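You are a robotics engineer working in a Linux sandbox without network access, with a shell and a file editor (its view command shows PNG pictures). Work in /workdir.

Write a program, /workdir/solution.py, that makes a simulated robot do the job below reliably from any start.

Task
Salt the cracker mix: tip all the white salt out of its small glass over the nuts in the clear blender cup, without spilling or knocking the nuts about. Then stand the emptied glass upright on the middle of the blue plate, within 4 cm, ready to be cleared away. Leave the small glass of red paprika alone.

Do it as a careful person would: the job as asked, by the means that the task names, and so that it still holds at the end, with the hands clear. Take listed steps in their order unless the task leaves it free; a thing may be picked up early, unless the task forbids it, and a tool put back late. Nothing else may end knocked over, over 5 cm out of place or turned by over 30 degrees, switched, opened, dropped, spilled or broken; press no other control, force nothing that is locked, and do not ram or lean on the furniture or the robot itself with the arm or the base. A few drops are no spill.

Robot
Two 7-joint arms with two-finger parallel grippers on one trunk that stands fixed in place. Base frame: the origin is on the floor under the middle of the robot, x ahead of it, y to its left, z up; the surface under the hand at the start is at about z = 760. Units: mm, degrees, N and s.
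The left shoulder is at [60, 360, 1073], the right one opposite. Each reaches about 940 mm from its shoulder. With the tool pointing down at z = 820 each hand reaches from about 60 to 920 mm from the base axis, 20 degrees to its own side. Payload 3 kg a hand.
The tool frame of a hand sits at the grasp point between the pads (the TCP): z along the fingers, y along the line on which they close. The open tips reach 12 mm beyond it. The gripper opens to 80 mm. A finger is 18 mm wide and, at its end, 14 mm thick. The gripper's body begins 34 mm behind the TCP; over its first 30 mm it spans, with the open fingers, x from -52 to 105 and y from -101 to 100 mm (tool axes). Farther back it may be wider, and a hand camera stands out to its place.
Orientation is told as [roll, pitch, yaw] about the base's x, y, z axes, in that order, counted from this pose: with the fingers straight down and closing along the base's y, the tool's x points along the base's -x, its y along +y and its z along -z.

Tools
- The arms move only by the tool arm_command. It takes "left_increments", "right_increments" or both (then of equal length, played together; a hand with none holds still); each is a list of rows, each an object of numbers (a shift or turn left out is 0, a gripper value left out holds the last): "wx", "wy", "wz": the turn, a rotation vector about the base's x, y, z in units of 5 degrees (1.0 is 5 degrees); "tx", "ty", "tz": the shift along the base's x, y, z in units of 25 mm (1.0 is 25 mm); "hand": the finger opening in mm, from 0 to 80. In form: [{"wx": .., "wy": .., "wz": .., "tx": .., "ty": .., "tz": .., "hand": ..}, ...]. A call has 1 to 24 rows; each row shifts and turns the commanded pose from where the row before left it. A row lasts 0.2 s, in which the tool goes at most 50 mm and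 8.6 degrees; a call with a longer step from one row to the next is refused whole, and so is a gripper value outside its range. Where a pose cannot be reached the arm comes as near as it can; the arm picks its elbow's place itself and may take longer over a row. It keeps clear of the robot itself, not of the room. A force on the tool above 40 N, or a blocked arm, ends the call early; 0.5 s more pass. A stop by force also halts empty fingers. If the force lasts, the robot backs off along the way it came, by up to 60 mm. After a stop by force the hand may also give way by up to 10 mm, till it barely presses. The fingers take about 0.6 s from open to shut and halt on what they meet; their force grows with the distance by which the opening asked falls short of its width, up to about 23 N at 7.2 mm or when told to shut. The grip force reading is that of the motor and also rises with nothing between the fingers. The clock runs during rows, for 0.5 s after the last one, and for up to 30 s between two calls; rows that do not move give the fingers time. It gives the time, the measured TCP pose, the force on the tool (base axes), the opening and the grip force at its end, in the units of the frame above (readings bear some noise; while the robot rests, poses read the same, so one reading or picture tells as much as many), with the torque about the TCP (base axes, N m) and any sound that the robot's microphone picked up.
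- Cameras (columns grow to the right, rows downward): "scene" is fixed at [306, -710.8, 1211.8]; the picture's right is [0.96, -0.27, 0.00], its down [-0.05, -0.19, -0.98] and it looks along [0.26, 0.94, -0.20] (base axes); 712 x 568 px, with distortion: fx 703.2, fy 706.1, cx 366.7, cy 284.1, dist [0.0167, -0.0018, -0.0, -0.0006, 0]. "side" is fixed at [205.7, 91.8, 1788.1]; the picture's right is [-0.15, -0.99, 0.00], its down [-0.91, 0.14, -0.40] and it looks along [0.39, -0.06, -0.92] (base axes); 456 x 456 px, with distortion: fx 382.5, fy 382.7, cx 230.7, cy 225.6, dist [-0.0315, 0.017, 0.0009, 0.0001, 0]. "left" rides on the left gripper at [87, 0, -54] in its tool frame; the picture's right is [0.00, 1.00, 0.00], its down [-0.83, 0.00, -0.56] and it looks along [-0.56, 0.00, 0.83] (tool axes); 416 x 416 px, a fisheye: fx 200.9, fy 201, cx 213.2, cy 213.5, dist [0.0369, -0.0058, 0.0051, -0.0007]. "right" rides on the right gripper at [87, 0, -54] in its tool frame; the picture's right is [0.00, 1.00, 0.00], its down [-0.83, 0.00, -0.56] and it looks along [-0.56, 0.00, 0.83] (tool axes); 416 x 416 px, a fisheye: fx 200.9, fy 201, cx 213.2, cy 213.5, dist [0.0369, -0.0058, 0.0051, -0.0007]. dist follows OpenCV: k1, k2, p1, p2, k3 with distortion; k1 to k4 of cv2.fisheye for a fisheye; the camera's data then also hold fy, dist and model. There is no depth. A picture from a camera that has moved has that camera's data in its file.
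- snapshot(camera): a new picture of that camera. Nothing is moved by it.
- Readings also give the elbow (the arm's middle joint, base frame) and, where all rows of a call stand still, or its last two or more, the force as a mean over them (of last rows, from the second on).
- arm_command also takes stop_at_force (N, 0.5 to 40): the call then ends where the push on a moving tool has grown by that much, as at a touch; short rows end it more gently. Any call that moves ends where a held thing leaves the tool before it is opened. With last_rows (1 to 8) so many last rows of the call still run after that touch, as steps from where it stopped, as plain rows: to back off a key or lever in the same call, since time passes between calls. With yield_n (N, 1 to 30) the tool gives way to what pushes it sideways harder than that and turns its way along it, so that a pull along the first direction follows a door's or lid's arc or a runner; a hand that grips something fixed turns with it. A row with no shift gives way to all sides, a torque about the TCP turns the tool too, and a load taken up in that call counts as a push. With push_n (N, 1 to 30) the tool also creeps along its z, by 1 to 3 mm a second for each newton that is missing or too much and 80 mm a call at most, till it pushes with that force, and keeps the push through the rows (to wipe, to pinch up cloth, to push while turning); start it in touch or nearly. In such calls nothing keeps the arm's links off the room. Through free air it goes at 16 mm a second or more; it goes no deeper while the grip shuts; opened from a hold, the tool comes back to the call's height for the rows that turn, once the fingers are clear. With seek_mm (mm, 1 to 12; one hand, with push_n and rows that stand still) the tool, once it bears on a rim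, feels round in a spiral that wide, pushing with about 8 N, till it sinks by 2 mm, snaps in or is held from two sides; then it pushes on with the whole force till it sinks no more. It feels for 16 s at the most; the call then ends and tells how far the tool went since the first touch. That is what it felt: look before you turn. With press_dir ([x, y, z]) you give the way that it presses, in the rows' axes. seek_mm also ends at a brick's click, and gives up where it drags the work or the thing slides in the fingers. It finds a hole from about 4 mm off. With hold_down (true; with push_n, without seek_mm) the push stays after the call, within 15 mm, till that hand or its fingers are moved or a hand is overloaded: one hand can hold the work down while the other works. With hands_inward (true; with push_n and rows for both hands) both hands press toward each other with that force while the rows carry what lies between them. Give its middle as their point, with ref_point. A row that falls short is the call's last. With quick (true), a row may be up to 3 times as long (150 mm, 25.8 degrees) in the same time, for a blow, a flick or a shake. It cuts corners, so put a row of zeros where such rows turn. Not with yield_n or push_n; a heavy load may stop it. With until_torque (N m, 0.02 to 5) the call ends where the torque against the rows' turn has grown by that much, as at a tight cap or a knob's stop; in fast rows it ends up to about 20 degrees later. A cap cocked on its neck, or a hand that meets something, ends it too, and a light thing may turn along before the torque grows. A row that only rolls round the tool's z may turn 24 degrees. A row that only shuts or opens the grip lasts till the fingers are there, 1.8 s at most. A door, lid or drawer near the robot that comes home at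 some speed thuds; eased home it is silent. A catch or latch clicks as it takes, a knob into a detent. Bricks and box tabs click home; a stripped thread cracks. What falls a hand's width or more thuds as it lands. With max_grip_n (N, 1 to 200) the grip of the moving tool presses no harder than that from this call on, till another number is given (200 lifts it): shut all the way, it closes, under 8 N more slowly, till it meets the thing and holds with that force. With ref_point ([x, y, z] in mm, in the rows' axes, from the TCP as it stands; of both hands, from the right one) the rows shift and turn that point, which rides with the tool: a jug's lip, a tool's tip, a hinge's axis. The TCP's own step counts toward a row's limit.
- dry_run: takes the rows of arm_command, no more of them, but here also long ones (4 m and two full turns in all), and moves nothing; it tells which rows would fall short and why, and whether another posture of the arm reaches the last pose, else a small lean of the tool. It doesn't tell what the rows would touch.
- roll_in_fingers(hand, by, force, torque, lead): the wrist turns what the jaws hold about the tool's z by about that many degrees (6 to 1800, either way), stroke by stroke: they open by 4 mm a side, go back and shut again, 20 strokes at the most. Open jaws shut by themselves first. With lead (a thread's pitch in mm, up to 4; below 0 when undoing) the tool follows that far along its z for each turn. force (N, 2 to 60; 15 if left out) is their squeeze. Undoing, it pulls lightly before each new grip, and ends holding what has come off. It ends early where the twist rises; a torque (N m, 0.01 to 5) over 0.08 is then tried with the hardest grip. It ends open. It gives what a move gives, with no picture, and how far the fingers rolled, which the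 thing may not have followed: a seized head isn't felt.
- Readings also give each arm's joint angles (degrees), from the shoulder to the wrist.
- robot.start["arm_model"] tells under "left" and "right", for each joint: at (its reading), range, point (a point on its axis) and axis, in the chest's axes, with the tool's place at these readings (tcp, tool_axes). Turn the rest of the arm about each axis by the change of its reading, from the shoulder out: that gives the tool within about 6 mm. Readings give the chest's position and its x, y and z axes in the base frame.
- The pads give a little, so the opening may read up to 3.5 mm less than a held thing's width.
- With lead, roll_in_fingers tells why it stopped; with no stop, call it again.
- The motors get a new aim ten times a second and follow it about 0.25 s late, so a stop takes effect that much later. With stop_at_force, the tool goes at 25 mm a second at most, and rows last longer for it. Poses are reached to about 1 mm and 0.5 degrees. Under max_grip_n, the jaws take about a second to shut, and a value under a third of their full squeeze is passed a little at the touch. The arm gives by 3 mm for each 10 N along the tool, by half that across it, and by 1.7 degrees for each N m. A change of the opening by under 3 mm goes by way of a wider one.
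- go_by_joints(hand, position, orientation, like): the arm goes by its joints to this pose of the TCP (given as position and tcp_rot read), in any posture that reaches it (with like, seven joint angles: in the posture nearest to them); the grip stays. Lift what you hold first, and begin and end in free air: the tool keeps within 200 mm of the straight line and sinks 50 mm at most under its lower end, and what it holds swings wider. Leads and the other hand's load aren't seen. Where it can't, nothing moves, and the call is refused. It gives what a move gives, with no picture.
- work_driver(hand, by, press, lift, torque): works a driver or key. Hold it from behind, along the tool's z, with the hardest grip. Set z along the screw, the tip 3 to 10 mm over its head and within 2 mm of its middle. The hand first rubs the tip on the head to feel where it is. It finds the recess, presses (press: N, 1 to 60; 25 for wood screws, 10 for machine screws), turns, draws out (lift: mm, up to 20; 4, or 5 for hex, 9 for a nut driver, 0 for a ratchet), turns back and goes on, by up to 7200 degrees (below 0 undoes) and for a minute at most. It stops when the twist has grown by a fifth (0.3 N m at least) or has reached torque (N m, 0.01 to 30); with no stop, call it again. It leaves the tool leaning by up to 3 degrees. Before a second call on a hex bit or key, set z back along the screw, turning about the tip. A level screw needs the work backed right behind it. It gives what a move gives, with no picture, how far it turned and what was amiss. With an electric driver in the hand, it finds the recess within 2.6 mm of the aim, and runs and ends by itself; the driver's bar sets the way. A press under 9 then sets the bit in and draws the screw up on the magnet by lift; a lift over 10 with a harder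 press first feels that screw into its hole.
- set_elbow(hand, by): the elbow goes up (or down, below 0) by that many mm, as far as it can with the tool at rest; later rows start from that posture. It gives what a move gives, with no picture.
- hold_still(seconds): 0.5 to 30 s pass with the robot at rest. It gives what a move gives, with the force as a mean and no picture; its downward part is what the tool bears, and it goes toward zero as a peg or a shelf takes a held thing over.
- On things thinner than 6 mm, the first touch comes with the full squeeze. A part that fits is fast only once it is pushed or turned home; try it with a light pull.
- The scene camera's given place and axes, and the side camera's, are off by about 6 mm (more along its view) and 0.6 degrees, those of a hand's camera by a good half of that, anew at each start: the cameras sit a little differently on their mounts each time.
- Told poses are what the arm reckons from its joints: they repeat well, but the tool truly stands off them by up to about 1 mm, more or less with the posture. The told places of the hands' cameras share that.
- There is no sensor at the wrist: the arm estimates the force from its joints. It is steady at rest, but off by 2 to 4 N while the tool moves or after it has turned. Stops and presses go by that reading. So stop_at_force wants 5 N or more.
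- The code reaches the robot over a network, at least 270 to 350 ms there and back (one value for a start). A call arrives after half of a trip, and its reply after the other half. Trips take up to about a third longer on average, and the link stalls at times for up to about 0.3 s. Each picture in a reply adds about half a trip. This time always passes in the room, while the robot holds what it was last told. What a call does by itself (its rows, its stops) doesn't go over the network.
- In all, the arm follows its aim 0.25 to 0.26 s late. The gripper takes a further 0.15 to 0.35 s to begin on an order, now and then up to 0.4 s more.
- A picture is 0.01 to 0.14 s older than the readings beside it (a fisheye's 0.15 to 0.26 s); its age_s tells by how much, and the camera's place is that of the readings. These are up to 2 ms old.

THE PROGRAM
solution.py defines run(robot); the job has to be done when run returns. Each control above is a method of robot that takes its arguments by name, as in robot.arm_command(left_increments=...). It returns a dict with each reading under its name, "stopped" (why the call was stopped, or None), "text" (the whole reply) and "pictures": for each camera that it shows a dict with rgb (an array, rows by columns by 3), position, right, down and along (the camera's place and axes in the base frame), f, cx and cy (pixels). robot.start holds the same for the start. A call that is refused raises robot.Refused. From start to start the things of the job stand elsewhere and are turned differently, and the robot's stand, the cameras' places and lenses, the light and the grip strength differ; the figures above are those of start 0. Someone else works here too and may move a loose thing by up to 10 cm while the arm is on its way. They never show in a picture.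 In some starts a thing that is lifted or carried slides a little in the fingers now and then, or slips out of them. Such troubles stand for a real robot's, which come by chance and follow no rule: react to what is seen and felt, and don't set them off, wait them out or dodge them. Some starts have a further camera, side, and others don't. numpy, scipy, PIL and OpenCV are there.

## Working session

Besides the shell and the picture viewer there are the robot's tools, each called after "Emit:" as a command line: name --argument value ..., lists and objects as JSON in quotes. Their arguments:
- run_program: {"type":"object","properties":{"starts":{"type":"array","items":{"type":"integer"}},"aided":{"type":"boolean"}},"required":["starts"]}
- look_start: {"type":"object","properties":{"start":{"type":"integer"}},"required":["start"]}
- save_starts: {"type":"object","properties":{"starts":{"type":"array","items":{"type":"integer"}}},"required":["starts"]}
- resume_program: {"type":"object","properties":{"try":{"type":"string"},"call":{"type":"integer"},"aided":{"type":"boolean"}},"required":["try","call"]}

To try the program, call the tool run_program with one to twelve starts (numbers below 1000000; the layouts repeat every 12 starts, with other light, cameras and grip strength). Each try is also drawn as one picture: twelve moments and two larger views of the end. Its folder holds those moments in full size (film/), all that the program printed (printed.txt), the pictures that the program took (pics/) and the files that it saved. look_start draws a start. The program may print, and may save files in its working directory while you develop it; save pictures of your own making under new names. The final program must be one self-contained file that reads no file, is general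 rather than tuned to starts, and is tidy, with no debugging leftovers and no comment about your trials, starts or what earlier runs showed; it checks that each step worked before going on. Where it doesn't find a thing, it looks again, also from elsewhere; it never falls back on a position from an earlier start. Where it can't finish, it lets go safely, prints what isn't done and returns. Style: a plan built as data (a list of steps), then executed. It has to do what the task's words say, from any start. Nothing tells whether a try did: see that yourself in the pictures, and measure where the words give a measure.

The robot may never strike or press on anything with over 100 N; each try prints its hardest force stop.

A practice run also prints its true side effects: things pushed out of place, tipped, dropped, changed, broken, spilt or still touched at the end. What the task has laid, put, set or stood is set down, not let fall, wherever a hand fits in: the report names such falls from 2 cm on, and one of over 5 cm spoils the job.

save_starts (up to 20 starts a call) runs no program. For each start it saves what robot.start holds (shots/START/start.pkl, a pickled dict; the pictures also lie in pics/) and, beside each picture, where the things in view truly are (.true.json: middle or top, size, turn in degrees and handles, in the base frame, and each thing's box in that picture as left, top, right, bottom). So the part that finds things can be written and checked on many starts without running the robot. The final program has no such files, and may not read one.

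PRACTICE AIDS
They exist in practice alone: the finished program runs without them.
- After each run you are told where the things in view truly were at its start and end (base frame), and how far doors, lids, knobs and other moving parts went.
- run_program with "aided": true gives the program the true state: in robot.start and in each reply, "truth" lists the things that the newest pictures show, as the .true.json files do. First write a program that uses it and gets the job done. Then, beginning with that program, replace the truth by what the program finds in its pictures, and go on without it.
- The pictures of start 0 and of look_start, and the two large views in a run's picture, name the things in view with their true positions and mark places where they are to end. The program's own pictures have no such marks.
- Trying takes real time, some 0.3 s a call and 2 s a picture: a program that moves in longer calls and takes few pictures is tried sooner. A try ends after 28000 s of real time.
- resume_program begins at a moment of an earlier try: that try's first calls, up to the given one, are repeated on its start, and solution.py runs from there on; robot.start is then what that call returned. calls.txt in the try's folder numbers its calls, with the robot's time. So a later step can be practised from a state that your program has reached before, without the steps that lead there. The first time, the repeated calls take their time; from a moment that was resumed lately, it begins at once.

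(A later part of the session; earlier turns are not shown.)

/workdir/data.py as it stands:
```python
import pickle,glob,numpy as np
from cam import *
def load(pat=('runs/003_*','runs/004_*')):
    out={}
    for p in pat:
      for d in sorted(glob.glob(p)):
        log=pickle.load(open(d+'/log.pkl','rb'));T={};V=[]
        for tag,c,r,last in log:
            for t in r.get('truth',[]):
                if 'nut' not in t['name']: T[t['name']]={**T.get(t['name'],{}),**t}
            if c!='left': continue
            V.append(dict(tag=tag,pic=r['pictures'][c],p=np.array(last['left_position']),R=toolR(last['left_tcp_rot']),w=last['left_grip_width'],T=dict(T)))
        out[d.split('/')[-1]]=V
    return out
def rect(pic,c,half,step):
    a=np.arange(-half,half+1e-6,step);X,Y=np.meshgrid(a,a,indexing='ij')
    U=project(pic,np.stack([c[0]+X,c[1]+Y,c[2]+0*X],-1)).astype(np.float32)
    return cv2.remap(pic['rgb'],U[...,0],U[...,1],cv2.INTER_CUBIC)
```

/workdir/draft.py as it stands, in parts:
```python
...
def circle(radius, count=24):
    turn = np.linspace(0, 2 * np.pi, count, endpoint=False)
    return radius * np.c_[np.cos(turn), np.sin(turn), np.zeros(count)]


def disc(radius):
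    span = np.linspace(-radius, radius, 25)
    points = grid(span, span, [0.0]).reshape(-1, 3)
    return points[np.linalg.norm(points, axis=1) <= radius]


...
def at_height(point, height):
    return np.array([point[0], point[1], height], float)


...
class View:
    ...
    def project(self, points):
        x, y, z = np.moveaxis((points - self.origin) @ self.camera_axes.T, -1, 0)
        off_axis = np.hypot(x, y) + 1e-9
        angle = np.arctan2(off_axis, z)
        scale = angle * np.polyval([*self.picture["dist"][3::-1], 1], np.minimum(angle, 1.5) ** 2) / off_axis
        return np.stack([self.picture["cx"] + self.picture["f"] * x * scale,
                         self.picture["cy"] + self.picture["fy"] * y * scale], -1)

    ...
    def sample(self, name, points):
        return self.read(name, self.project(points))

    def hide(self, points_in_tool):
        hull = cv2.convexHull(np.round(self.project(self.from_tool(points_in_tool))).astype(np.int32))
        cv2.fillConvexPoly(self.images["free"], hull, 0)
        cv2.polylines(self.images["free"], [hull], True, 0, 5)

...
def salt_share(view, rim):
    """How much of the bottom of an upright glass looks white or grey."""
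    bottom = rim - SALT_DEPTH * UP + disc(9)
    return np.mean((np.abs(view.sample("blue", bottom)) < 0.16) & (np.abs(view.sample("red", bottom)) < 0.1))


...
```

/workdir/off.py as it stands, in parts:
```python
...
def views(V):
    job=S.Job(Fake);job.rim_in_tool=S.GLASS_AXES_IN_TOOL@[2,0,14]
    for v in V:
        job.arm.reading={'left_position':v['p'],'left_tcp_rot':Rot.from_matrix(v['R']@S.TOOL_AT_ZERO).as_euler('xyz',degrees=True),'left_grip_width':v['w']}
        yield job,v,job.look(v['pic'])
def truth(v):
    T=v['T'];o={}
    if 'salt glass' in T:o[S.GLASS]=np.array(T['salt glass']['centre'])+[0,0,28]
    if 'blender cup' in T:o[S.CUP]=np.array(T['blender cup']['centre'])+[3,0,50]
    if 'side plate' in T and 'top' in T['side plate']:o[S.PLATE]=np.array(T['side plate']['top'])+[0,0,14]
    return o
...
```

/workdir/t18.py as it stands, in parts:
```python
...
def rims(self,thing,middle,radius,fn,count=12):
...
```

```bash
cd /workdir && cat > t19.py <<'E'
from off import *
import cv2
VW=pickle.load(open('vw.pkl','rb'));ims=[]
for k,t,view,g,m in VW:
    if t not in('survey','survey2','hover'): continue
    mid,rad=(S.at_height(m,844),340) if t!='hover' else (g,130)
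    C=view.rims(S.GLASS,mid,rad,count=25)
    o=[];im=view.picture['rgb'][:,:,::-1].copy();show=False
    for i,(s,p) in enumerate(C):
        sh=S.salt_share(view,p);true=np.linalg.norm(p-g)<6
        bottom=p-43*S.UP+S.disc(9)
        around=np.mean(np.abs(view.sample('blue',p-56*S.UP+S.circle(36)))<.16)
        if true or sh>.25 and s>.4:
            o.append('%s#%d s%.2f salt%.2f ar%.2f'%('T' if true else 'F',i,s,sh,around))
            if (true and sh<.5) or (not true and s>.6): show=True
            cv2.polylines(im,[np.round(view.project(p+S.circle(24))).astype(np.int32)],True,(0,255,0) if true else (0,0,255))
    print(k,t,' | '.join(o))
    if show: cv2.putText(im,k[4:]+t,(5,400),0,.6,(0,0,0),2);ims.append(im)
ims=ims[:12]
while len(ims)%4: ims.append(ims[0]*0)
cv2.imwrite('v/z.png',np.vstack([np.hstack(ims[i:i+4]) for i in range(0,len(ims),4)]))
E
time python3 t19.py
```

```text
003_start11 survey T#0 s0.73 salt0.58 ar0.00 | F#5 s0.56 salt0.33 ar0.08 | F#17 s0.50 salt0.26 ar0.12 | F#19 s0.49 salt0.26 ar0.17
003_start11 hover T#0 s0.76 salt1.00 ar0.04 | F#1 s0.64 salt0.30 ar0.08 | F#4 s0.60 salt0.54 ar0.08 | F#12 s0.54 salt0.45 ar0.12 | F#14 s0.53 salt0.62 ar0.00
003_start2 survey T#0 s0.88 salt0.32 ar0.00 | F#4 s0.60 salt0.32 ar0.04 | F#12 s0.53 salt0.29 ar0.12 | F#14 s0.53 salt0.32 ar0.12 | F#19 s0.52 salt1.00 ar0.79 | F#20 s0.51 salt0.26 ar0.21 | F#22 s0.50 salt0.75 ar0.08
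003_start2 hover T#0 s0.88 salt1.00 ar0.00 | F#1 s0.71 salt0.72 ar0.08 | F#2 s0.63 salt0.47 ar0.17 | F#4 s0.59 salt0.48 ar0.04 | F#6 s0.59 salt0.43 ar0.12 | F#8 s0.57 salt0.45 ar0.21 | F#9 s0.57 salt0.60 ar0.17 | F#10 s0.57 salt0.44 ar0.12 | F#14 s0.54 salt0.30 ar0.25 | F#15 s0.53 salt0.29 ar0.38 | F#17 s0.52 salt0.51 ar0.25 | F#18 s0.52 salt0.40 ar0.08 | F#19 s0.52 salt0.25 ar0.29 | F#23 s0.49 salt0.31 ar0.38
003_start4 survey T#0 s0.73 salt0.68 ar0.00 | F#6 s0.45 salt0.59 ar0.00 | F#8 s0.45 salt0.81 ar0.21 | F#10 s0.44 salt0.63 ar0.17 | F#16 s0.42 salt0.45 ar0.04 | F#18 s0.41 salt0.62 ar0.12
003_start4 hover T#0 s0.77 salt1.00 ar0.00 | F#1 s0.61 salt0.58 ar0.17 | F#2 s0.59 salt0.61 ar0.29 | F#6 s0.56 salt0.46 ar0.17 | F#7 s0.56 salt0.59 ar0.33 | F#11 s0.51 salt0.30 ar0.25 | F#12 s0.51 salt0.29 ar0.21 | F#13 s0.51 salt0.56 ar0.21 | F#18 s0.47 salt0.28 ar0.42 | F#24 s0.41 salt0.40 ar0.12
004_start24 survey T#1 s0.86 salt1.00 ar0.00 | F#2 s0.70 salt0.28 ar0.08 | F#4 s0.67 salt0.45 ar0.08 | F#12 s0.61 salt0.60 ar0.21 | F#14 s0.60 salt1.00 ar0.75 | F#15 s0.60 salt1.00 ar0.83 | F#20 s0.58 salt0.31 ar0.08 | F#21 s0.58 salt0.41 ar0.08
004_start24 survey2 T#0 s0.88 salt1.00 ar0.00 | F#3 s0.74 salt0.49 ar0.04 | F#6 s0.64 salt0.43 ar0.21 | F#10 s0.62 salt0.41 ar0.33 | F#12 s0.61 salt0.54 ar0.17 | F#13 s0.60 salt0.30 ar0.04 | F#15 s0.60 salt0.40 ar0.29 | F#18 s0.58 salt0.65 ar0.25 | F#19 s0.58 salt0.44 ar0.21 | F#20 s0.58 salt0.35 ar0.21 | F#21 s0.58 salt0.43 ar0.12 | F#22 s0.57 salt0.34 ar0.21 | F#23 s0.57 salt0.36 ar0.21 | F#24 s0.56 salt0.50 ar0.21
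004_start24 hover T#0 s0.95 salt1.00 ar0.00
004_start25 survey F#2 s0.58 salt0.36 ar0.25 | T#3 s0.56 salt1.00 ar0.00 | F#4 s0.55 salt0.59 ar0.12 | F#6 s0.54 salt0.48 ar0.12 | F#8 s0.52 salt0.27 ar0.38 | F#11 s0.50 salt0.39 ar0.38 | F#12 s0.50 salt0.99 ar0.12 | F#16 s0.49 salt0.81 ar0.29 | F#18 s0.48 salt1.00 ar0.83 | F#19 s0.47 salt0.43 ar0.25 | F#22 s0.46 salt0.42 ar0.08
004_start25 survey2 T#0 s0.77 salt1.00 ar0.00 | F#4 s0.60 salt0.73 ar0.17 | F#5 s0.58 salt0.62 ar0.12 | F#10 s0.54 salt0.77 ar0.04 | F#12 s0.54 salt0.53 ar0.17 | F#15 s0.50 salt0.52 ar0.25 | F#16 s0.49 salt0.26 ar0.29 | F#23 s0.47 salt0.47 ar0.04
004_start25 hover T#0 s0.86 salt1.00 ar0.00 | F#2 s0.64 salt0.28 ar0.08 | F#4 s0.60 salt0.49 ar0.12 | F#5 s0.58 salt0.48 ar0.12 | F#13 s0.50 salt0.57 ar0.00 | F#15 s0.47 salt0.41 ar0.17 | F#19 s0.45 salt0.82 ar0.12 | F#21 s0.43 salt0.71 ar0.17 | F#22 s0.42 salt0.28 ar0.12
004_start26 survey T#0 s0.90 salt0.32 ar0.00 | F#6 s0.60 salt0.39 ar0.08 | F#12 s0.58 salt1.00 ar0.79 | F#18 s0.55 salt0.67 ar0.08 | F#19 s0.55 salt1.00 ar0.88 | F#21 s0.54 salt0.57 ar0.33
004_start26 survey2 T#0 s0.84 salt0.74 ar0.00 | F#5 s0.65 salt0.61 ar0.12 | F#6 s0.64 salt0.40 ar0.12 | F#9 s0.62 salt0.50 ar0.17 | F#12 s0.59 salt0.59 ar0.08 | F#15 s0.57 salt0.37 ar0.12 | F#17 s0.56 salt0.33 ar0.08 | F#21 s0.55 salt1.00 ar1.00 | F#23 s0.54 salt0.28 ar0.12
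004_start26 hover T#0 s0.96 salt1.00 ar0.04 | F#1 s0.72 salt0.67 ar0.17 | F#5 s0.63 salt0.50 ar0.12 | F#6 s0.62 salt0.49 ar0.17 | F#7 s0.62 salt0.41 ar0.08 | F#8 s0.61 salt0.42 ar0.21 | F#9 s0.60 salt0.33 ar0.17 | F#10 s0.60 salt0.46 ar0.29 | F#11 s0.60 salt0.46 ar0.33 | F#13 s0.59 salt0.46 ar0.25 | F#14 s0.59 salt0.37 ar0.12 | F#17 s0.55 salt0.28 ar0.42
004_start27 survey T#0 s0.78 salt0.34 ar0.00 | F#16 s0.47 salt0.38 ar0.08 | F#20 s0.45 salt0.51 ar0.12 | F#24 s0.45 salt0.56 ar0.08
004_start27 survey2 T#0 s0.81 salt0.30 ar0.00 | F#8 s0.53 salt0.60 ar0.12 | F#12 s0.51 salt0.54 ar0.08 | F#13 s0.50 salt0.59 ar0.04 | F#15 s0.49 salt0.76 ar0.08 | F#23 s0.46 salt0.49 ar0.04
004_start27 hover T#0 s0.87 salt1.00 ar0.04 | F#1 s0.66 salt0.50 ar0.08 | F#2 s0.62 salt0.61 ar0.25 | F#3 s0.61 salt0.40 ar0.08 | F#4 s0.61 salt0.42 ar0.12 | F#5 s0.61 salt0.44 ar0.17 | F#13 s0.53 salt0.49 ar0.08 | F#16 s0.50 salt0.46 ar0.21 | F#23 s0.46 salt0.41 ar0.08
004_start28 survey T#0 s0.86 salt0.59 ar0.00 | F#2 s0.65 salt0.28 ar0.17 | F#6 s0.58 salt0.83 ar0.12 | F#8 s0.57 salt0.65 ar0.12 | F#12 s0.56 salt0.38 ar0.12 | F#14 s0.56 salt0.61 ar0.08 | F#18 s0.52 salt0.51 ar0.29 | F#23 s0.51 salt0.31 ar0.21 | F#24 s0.51 salt0.86 ar0.21
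004_start28 survey2 T#0 s0.84 salt0.59 ar0.00 | F#2 s0.65 salt0.30 ar0.08 | F#4 s0.59 salt0.26 ar0.12 | F#7 s0.59 salt0.26 ar0.21 | F#9 s0.58 salt0.61 ar0.21 | F#11 s0.58 salt0.45 ar0.21 | F#15 s0.55 salt0.39 ar0.08 | F#23 s0.52 salt0.37 ar0.17
004_start28 hover F#0 s0.69 salt0.58 ar0.21 | T#1 s0.69 salt1.00 ar0.04 | F#2 s0.67 salt0.59 ar0.12 | F#3 s0.66 salt0.51 ar0.12 | F#4 s0.64 salt0.59 ar0.38 | F#5 s0.63 salt0.44 ar0.29 | F#6 s0.63 salt0.29 ar0.21 | F#7 s0.63 salt0.98 ar0.21 | F#8 s0.62 salt0.44 ar0.17 | F#10 s0.60 salt0.25 ar0.29 | F#11 s0.60 salt0.38 ar0.33 | F#13 s0.59 salt0.48 ar0.33 | F#15 s0.57 salt0.30 ar0.08 | F#16 s0.56 salt0.28 ar0.25 | F#17 s0.56 salt0.30 ar0.25 | F#22 s0.54 salt0.49 ar0.33 | F#24 s0.54 salt0.38 ar0.46
004_start29 survey T#0 s0.71 salt1.00 ar0.00 | F#2 s0.57 salt0.82 ar0.25 | F#3 s0.56 salt0.27 ar0.25 | F#4 s0.55 salt0.63 ar0.17 | F#6 s0.51 salt0.90 ar0.12 | F#8 s0.50 salt0.83 ar0.08 | F#11 s0.48 salt0.26 ar0.38 | F#12 s0.48 salt0.33 ar0.17 | F#14 s0.47 salt0.63 ar0.29 | F#17 s0.47 salt0.49 ar0.17 | F#18 s0.46 salt0.32 ar0.25 | F#20 s0.45 salt0.29 ar0.21 | F#21 s0.45 salt0.42 ar0.21
004_start29 survey2 T#0 s0.80 salt0.92 ar0.00 | F#4 s0.55 salt0.57 ar0.21 | F#5 s0.55 salt0.92 ar0.25 | F#7 s0.53 salt0.51 ar0.21 | F#9 s0.50 salt0.57 ar0.17 | F#16 s0.48 salt0.33 ar0.08 | F#17 s0.47 salt0.51 ar0.21 | F#18 s0.47 salt0.52 ar0.12 | F#19 s0.47 salt0.42 ar0.08
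004_start29 hover T#0 s0.93 salt1.00 ar0.00
004_start30 survey T#0 s0.78 salt0.75 ar0.00 | F#1 s0.54 salt0.36 ar0.21 | F#4 s0.48 salt0.59 ar0.21 | F#6 s0.46 salt0.97 ar0.21 | F#7 s0.45 salt0.41 ar0.17 | F#8 s0.45 salt0.76 ar0.29 | F#12 s0.45 salt0.46 ar0.25 | F#14 s0.44 salt0.40 ar0.29 | F#21 s0.41 salt0.71 ar0.12 | F#22 s0.41 salt0.81 ar0.25 | F#24 s0.41 salt0.59 ar0.12
004_start30 survey2 T#0 s0.81 salt0.89 ar0.00 | F#1 s0.55 salt0.30 ar0.17 | F#10 s0.47 salt0.39 ar0.21 | F#13 s0.46 salt0.73 ar0.17 | F#14 s0.46 salt0.34 ar0.04 | F#16 s0.44 salt0.26 ar0.08 | F#19 s0.44 salt0.76 ar0.21
004_start30 hover T#0 s0.93 salt1.00 ar0.00
004_start31 survey T#0 s0.78 salt1.00 ar0.00 | F#1 s0.59 salt0.31 ar0.17 | F#4 s0.56 salt0.29 ar0.08 | F#7 s0.54 salt0.31 ar0.25 | F#9 s0.53 salt0.50 ar0.21 | F#12 s0.51 salt0.60 ar0.08 | F#13 s0.51 salt0.33 ar0.21 | F#21 s0.49 salt0.87 ar0.08
004_start31 survey2 T#0 s0.85 salt0.51 ar0.00 | F#5 s0.55 salt0.28 ar0.17 | F#7 s0.53 salt0.29 ar0.08 | F#8 s0.53 salt0.62 ar0.08 | F#14 s0.50 salt0.40 ar0.12 | F#17 s0.49 salt0.35 ar0.08 | F#19 s0.48 salt0.52 ar0.17
004_start31 hover T#0 s0.93 salt1.00 ar0.00 | F#10 s0.42 salt0.90 ar0.38
004_start32 survey T#0 s0.78 salt0.90 ar0.00 | F#2 s0.64 salt0.32 ar0.04 | F#3 s0.63 salt0.42 ar0.12 | F#8 s0.59 salt0.36 ar0.08 | F#12 s0.55 salt0.68 ar0.08 | F#15 s0.54 salt0.26 ar0.17 | F#21 s0.52 salt0.32 ar0.08
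004_start32 survey2 T#0 s0.82 salt0.76 ar0.00 | F#3 s0.63 salt0.35 ar0.17 | F#8 s0.59 salt0.40 ar0.08 | F#10 s0.59 salt0.38 ar0.12 | F#15 s0.56 salt0.75 ar0.08 | F#19 s0.54 salt0.26 ar0.04 | F#21 s0.54 salt0.27 ar0.25 | F#23 s0.53 salt0.41 ar0.08
004_start32 hover T#0 s0.82 salt1.00 ar0.00 | F#6 s0.60 salt0.56 ar0.08 | F#7 s0.60 salt0.41 ar0.08 | F#20 s0.49 salt0.42 ar0.04
004_start33 survey T#0 s0.86 salt0.66 ar0.00 | F#3 s0.60 salt0.90 ar0.25 | F#4 s0.60 salt0.30 ar0.25 | F#5 s0.58 salt0.62 ar0.33 | F#7 s0.55 salt0.37 ar0.08 | F#8 s0.55 salt0.27 ar0.21 | F#10 s0.54 salt0.48 ar0.17 | F#11 s0.53 salt0.47 ar0.25 | F#13 s0.51 salt0.88 ar0.17 | F#14 s0.50 salt0.40 ar0.25 | F#15 s0.50 salt0.51 ar0.54 | F#17 s0.49 salt0.30 ar0.17 | F#20 s0.48 salt0.45 ar0.25 | F#22 s0.47 salt0.73 ar0.33 | F#23 s0.47 salt0.60 ar0.08 | F#24 s0.47 salt0.35 ar0.29
004_start33 survey2 T#0 s0.87 salt0.99 ar0.00 | F#4 s0.58 salt0.90 ar0.17 | F#7 s0.57 salt0.53 ar0.17 | F#9 s0.56 salt0.30 ar0.04 | F#13 s0.54 salt0.46 ar0.17 | F#16 s0.52 salt0.55 ar0.17 | F#19 s0.50 salt0.46 ar0.42
004_start33 hover T#0 s0.89 salt1.00 ar0.00 | F#6 s0.46 salt0.33 ar0.17
004_start34 survey T#0 s0.76 salt1.00 ar0.04 | F#1 s0.59 salt0.36 ar0.25 | F#4 s0.57 salt0.95 ar0.04 | F#5 s0.57 salt0.26 ar0.08 | F#7 s0.55 salt0.68 ar0.12 | F#10 s0.53 salt0.60 ar0.33 | F#11 s0.53 salt0.47 ar0.21 | F#13 s0.52 salt0.82 ar0.12 | F#20 s0.49 salt0.26 ar0.08 | F#24 s0.49 salt0.49 ar0.17
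004_start34 survey2 T#0 s0.90 salt0.66 ar0.00 | F#3 s0.60 salt0.40 ar0.25 | F#5 s0.56 salt0.63 ar0.12 | F#11 s0.53 salt0.52 ar0.29 | F#15 s0.50 salt0.70 ar0.33 | F#16 s0.50 salt0.67 ar0.29 | F#19 s0.50 salt0.83 ar0.25 | F#20 s0.49 salt0.46 ar0.04 | F#24 s0.48 salt0.27 ar0.08
004_start34 hover T#0 s0.92 salt1.00 ar0.00 | F#2 s0.50 salt0.36 ar0.00 | F#5 s0.41 salt0.46 ar0.50
004_start35 survey T#0 s0.67 salt0.59 ar0.00 | F#2 s0.51 salt0.27 ar0.17 | F#6 s0.47 salt0.30 ar0.21 | F#8 s0.46 salt0.53 ar0.12 | F#16 s0.43 salt0.49 ar0.21 | F#17 s0.43 salt0.26 ar0.12 | F#18 s0.43 salt0.64 ar0.04 | F#19 s0.43 salt0.30 ar0.12 | F#24 s0.42 salt0.48 ar0.17
004_start35 survey2 T#0 s0.79 salt0.51 ar0.00 | F#6 s0.50 salt0.29 ar0.17 | F#10 s0.46 salt0.25 ar0.12 | F#13 s0.45 salt0.42 ar0.12 | F#16 s0.43 salt0.41 ar0.08 | F#17 s0.43 salt0.42 ar0.29 | F#18 s0.43 salt0.28 ar0.04 | F#19 s0.42 salt0.77 ar0.00
004_start35 hover T#0 s0.80 salt1.00 ar0.08 | F#1 s0.62 salt0.29 ar0.12 | F#5 s0.55 salt0.30 ar0.08 | F#6 s0.55 salt0.29 ar0.17 | F#13 s0.48 salt0.44 ar0.08 | F#18 s0.45 salt0.59 ar0.46 | F#22 s0.41 salt0.26 ar0.08
real	0m20.766s
user	0m20.472s
sys	0m0.544s
```

View /workdir/v/z.png

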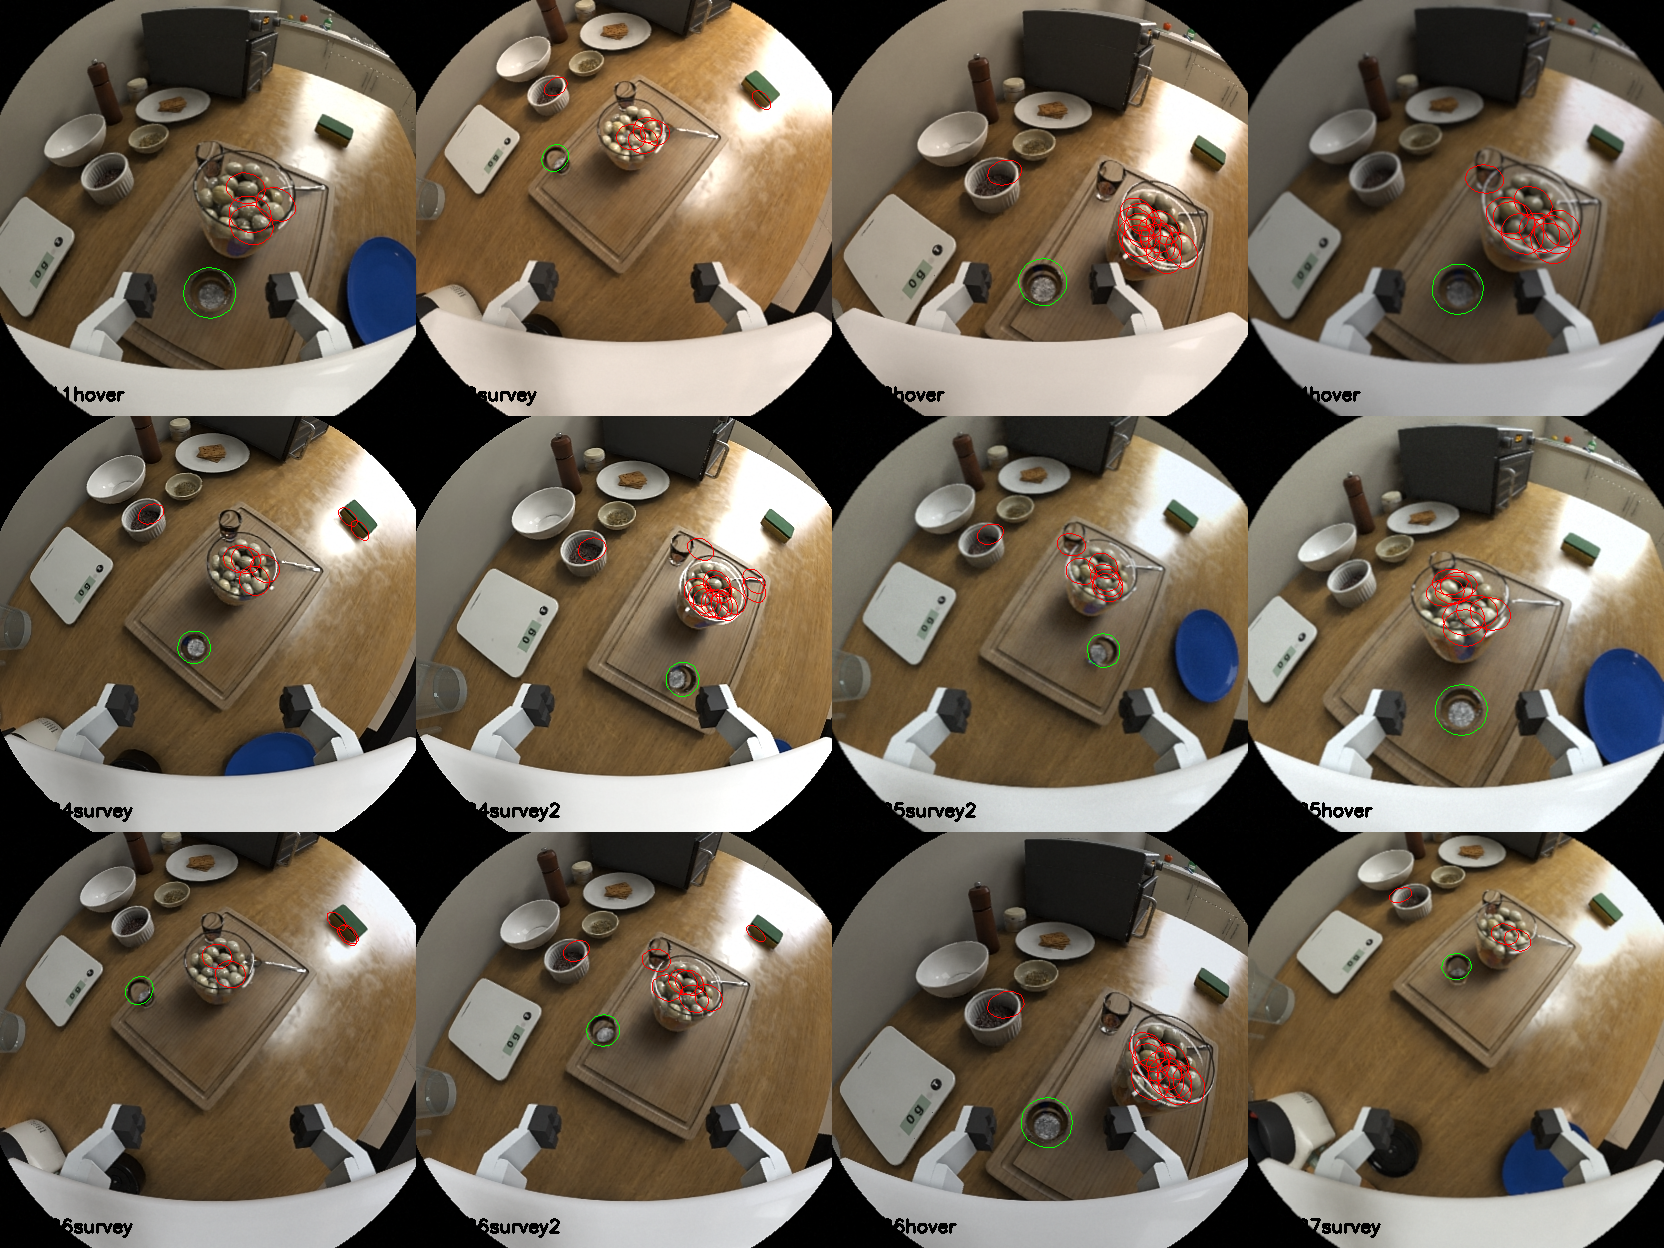

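```bash
cd /workdir && cat > t20.py <<'E'
from off import *
import cv2
D=load()
def salt_share(view,rim):
    bottom=rim-43*S.UP+S.disc(11)
    to=view.origin-bottom
    mouth=bottom+to*(43/to[:,2:])
    vis=np.linalg.norm(mouth-rim,axis=1)<18
    b=bottom[vis]
    if len(b)<10: return -1
    return np.mean((np.abs(view.sample("blue", b)) < 0.16) & (np.abs(view.sample("red", b)) < 0.1))
for k,V in D.items():
  for job,v,view in views(V):
    t=v['tag']
    if t not in('survey','survey2','hover','low','in'): continue
    tr=truth(v);g=tr[S.GLASS];c=tr[S.CUP]
    view.hide((np.vstack([c+S.circle(50),c-100*S.UP+S.circle(38)])-view.position)@view.axes)
    mid,rad=(S.at_height(v['p']+100*job.arm.forward,844),340) if t[0]=='s' else (g,130)
    o=[]
    for i,(s,p) in enumerate(view.rims(S.GLASS,mid,rad,count=25)):
        sh=salt_share(view,p);true=np.linalg.norm(p-g)<6
        ring=p+S.circle(32);ring=ring[view.sample('free',ring)>.5]
        wood=np.mean(view.sample('blue',ring)<-.25) if len(ring) else 0
        if true or sh>.3 and s>.35: o.append('%s#%d s%.2f salt%.2f w%.2f'%('T' if true else 'F',i,s,sh,wood))
        elif np.linalg.norm((p-c-[67,-105,0])[:2])<15: o.append('pap s%.2f salt%.2f'%(s,sh))
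    print(k[4:],t,' | '.join(o))
E
time python3 t20.py
```

```text
start11 survey T#0 s0.75 salt1.00 w0.89
start11 hover T#0 s0.76 salt1.00 w1.00 | F#4 s0.36 salt0.40 w1.00
start11 low T#0 s0.81 salt1.00 w0.95 | F#7 s0.51 salt0.33 w0.82
start11 in T#1 s0.56 salt1.00 w1.00
start2 survey T#0 s0.88 salt1.00 w1.00
start2 hover T#0 s0.88 salt1.00 w1.00 | F#5 s0.51 salt1.00 w0.21 | F#7 s0.48 salt1.00 w0.50 | F#14 s0.39 salt1.00 w0.50 | F#17 s0.37 salt1.00 w0.30 | F#18 s0.36 salt0.80 w0.59
start2 low T#0 s0.96 salt1.00 w1.00
start2 in T#0 s0.69 salt1.00 w1.00 | F#7 s0.51 salt0.77 w1.00
start4 survey T#0 s0.73 salt1.00 w0.96
start4 hover T#0 s0.77 salt1.00 w1.00
start4 low T#0 s0.87 salt1.00 w1.00
start4 in T#1 s0.63 salt1.00 w1.00
start24 survey T#1 s0.86 salt1.00 w1.00 | F#11 s0.55 salt0.32 w0.41
start24 survey2 T#0 s0.88 salt1.00 w1.00 | F#9 s0.55 salt1.00 w0.29 | F#12 s0.53 salt1.00 w0.33 | F#13 s0.53 salt0.44 w0.85
start24 hover T#0 s0.95 salt1.00 w1.00
start24 low T#0 s0.95 salt1.00 w1.00
start24 in T#0 s0.69 salt1.00 w1.00 | F#1 s0.54 salt0.76 w1.00 | F#17 s0.37 salt0.31 w1.00
start25 survey T#2 s0.56 salt1.00 w1.00
start25 survey2 T#0 s0.77 salt1.00 w1.00
start25 hover T#0 s0.86 salt1.00 w1.00 | F#1 s0.36 salt0.48 w0.57
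start25 low T#0 s0.84 salt1.00 w1.00 | F#6 s0.45 salt0.32 w0.94
start25 in T#0 s0.69 salt1.00 w1.00
start26 survey T#0 s0.90 salt1.00 w1.00
start26 survey2 T#0 s0.84 salt0.90 w1.00
start26 hover T#0 s0.96 salt1.00 w1.00 | F#4 s0.53 salt1.00 w0.26 | F#6 s0.53 salt0.80 w0.33 | F#7 s0.51 salt1.00 w0.54 | F#13 s0.41 salt1.00 w0.46 | F#15 s0.40 salt0.98 w0.30 | F#23 s0.37 salt0.74 w0.62
start26 low T#0 s0.95 salt1.00 w1.00
start26 in T#0 s0.69 salt1.00 w1.00
start27 survey T#0 s0.78 salt0.98 w1.00
start27 survey2 T#0 s0.79 salt1.00 w1.00 | F#4 s0.48 salt1.00 w0.54
start27 hover T#0 s0.87 salt1.00 w1.00 | F#7 s0.39 salt0.34 w0.75
start27 low T#0 s0.86 salt1.00 w1.00
start27 in T#1 s0.65 salt1.00 w1.00
start28 survey T#0 s0.86 salt1.00 w0.96
start28 survey2 T#0 s0.84 salt1.00 w0.90
start28 hover T#0 s0.69 salt1.00 w1.00
start28 low T#0 s0.88 salt1.00 w1.00
start28 in T#1 s0.69 salt1.00 w1.00 | F#9 s0.50 salt0.71 w1.00 | F#13 s0.48 salt0.73 w1.00
start29 survey T#0 s0.71 salt1.00 w1.00
start29 survey2 T#0 s0.80 salt1.00 w1.00 | F#5 s0.48 salt1.00 w0.54
start29 hover T#0 s0.93 salt1.00 w1.00
start29 low T#0 s0.91 salt1.00 w1.00
start29 in T#0 s0.69 salt1.00 w1.00
start30 survey T#0 s0.78 salt1.00 w0.92
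start30 survey2 T#0 s0.81 salt1.00 w0.96
start30 hover T#0 s0.93 salt1.00 w1.00
start30 low T#0 s0.94 salt1.00 w0.88 | F#15 s0.38 salt0.49 w1.00
start30 in T#0 s0.69 salt1.00 w0.89
start31 survey T#0 s0.78 salt1.00 w1.00
start31 survey2 T#0 s0.85 salt1.00 w0.96 | F#6 s0.48 salt1.00 w0.54
start31 hover T#0 s0.93 salt1.00 w1.00 | F#1 s0.42 salt0.79 w0.37
start31 low T#0 s0.91 salt1.00 w1.00 | F#1 s0.54 salt0.70 w0.41 | F#6 s0.40 salt1.00 w0.40
start31 in T#0 s0.69 salt1.00 w1.00 | F#1 s0.51 salt0.81 w1.00 | F#2 s0.46 salt0.37 w0.53 | F#6 s0.38 salt0.82 w0.57
start32 survey T#0 s0.78 salt1.00 w1.00
start32 survey2 T#0 s0.82 salt1.00 w1.00
start32 hover T#0 s0.82 salt1.00 w1.00
start32 low T#0 s0.84 salt0.97 w0.95 | F#5 s0.55 salt0.40 w0.82 | F#17 s0.39 salt0.57 w0.73
start32 in T#0 s0.69 salt1.00 w1.00
start33 survey T#0 s0.86 salt1.00 w1.00
start33 survey2 T#0 s0.87 salt1.00 w1.00 | F#9 s0.48 salt1.00 w0.54 | F#19 s0.43 salt0.36 w0.29
start33 hover T#0 s0.89 salt1.00 w1.00
start33 low T#0 s0.94 salt1.00 w0.92
start33 in T#0 s0.69 salt1.00 w1.00 | F#6 s0.53 salt0.77 w0.88
start34 survey T#0 s0.76 salt1.00 w1.00
start34 survey2 T#0 s0.90 salt1.00 w0.96 | F#8 s0.48 salt1.00 w0.54
start34 hover T#0 s0.92 salt1.00 w1.00 | F#1 s0.50 salt0.36 w0.83
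start34 low T#0 s0.93 salt1.00 w1.00 | F#7 s0.38 salt0.71 w0.93
start34 in T#0 s0.68 salt1.00 w1.00
start35 survey T#0 s0.68 salt1.00 w1.00
start35 survey2 T#0 s0.76 salt1.00 w0.89
start35 hover T#0 s0.80 salt1.00 w1.00
start35 low T#0 s0.76 salt1.00 w0.95
start35 in T#1 s0.55 salt1.00 w1.00
real	1m42.288s
user	1m42.591s
sys	0m1.431s
```

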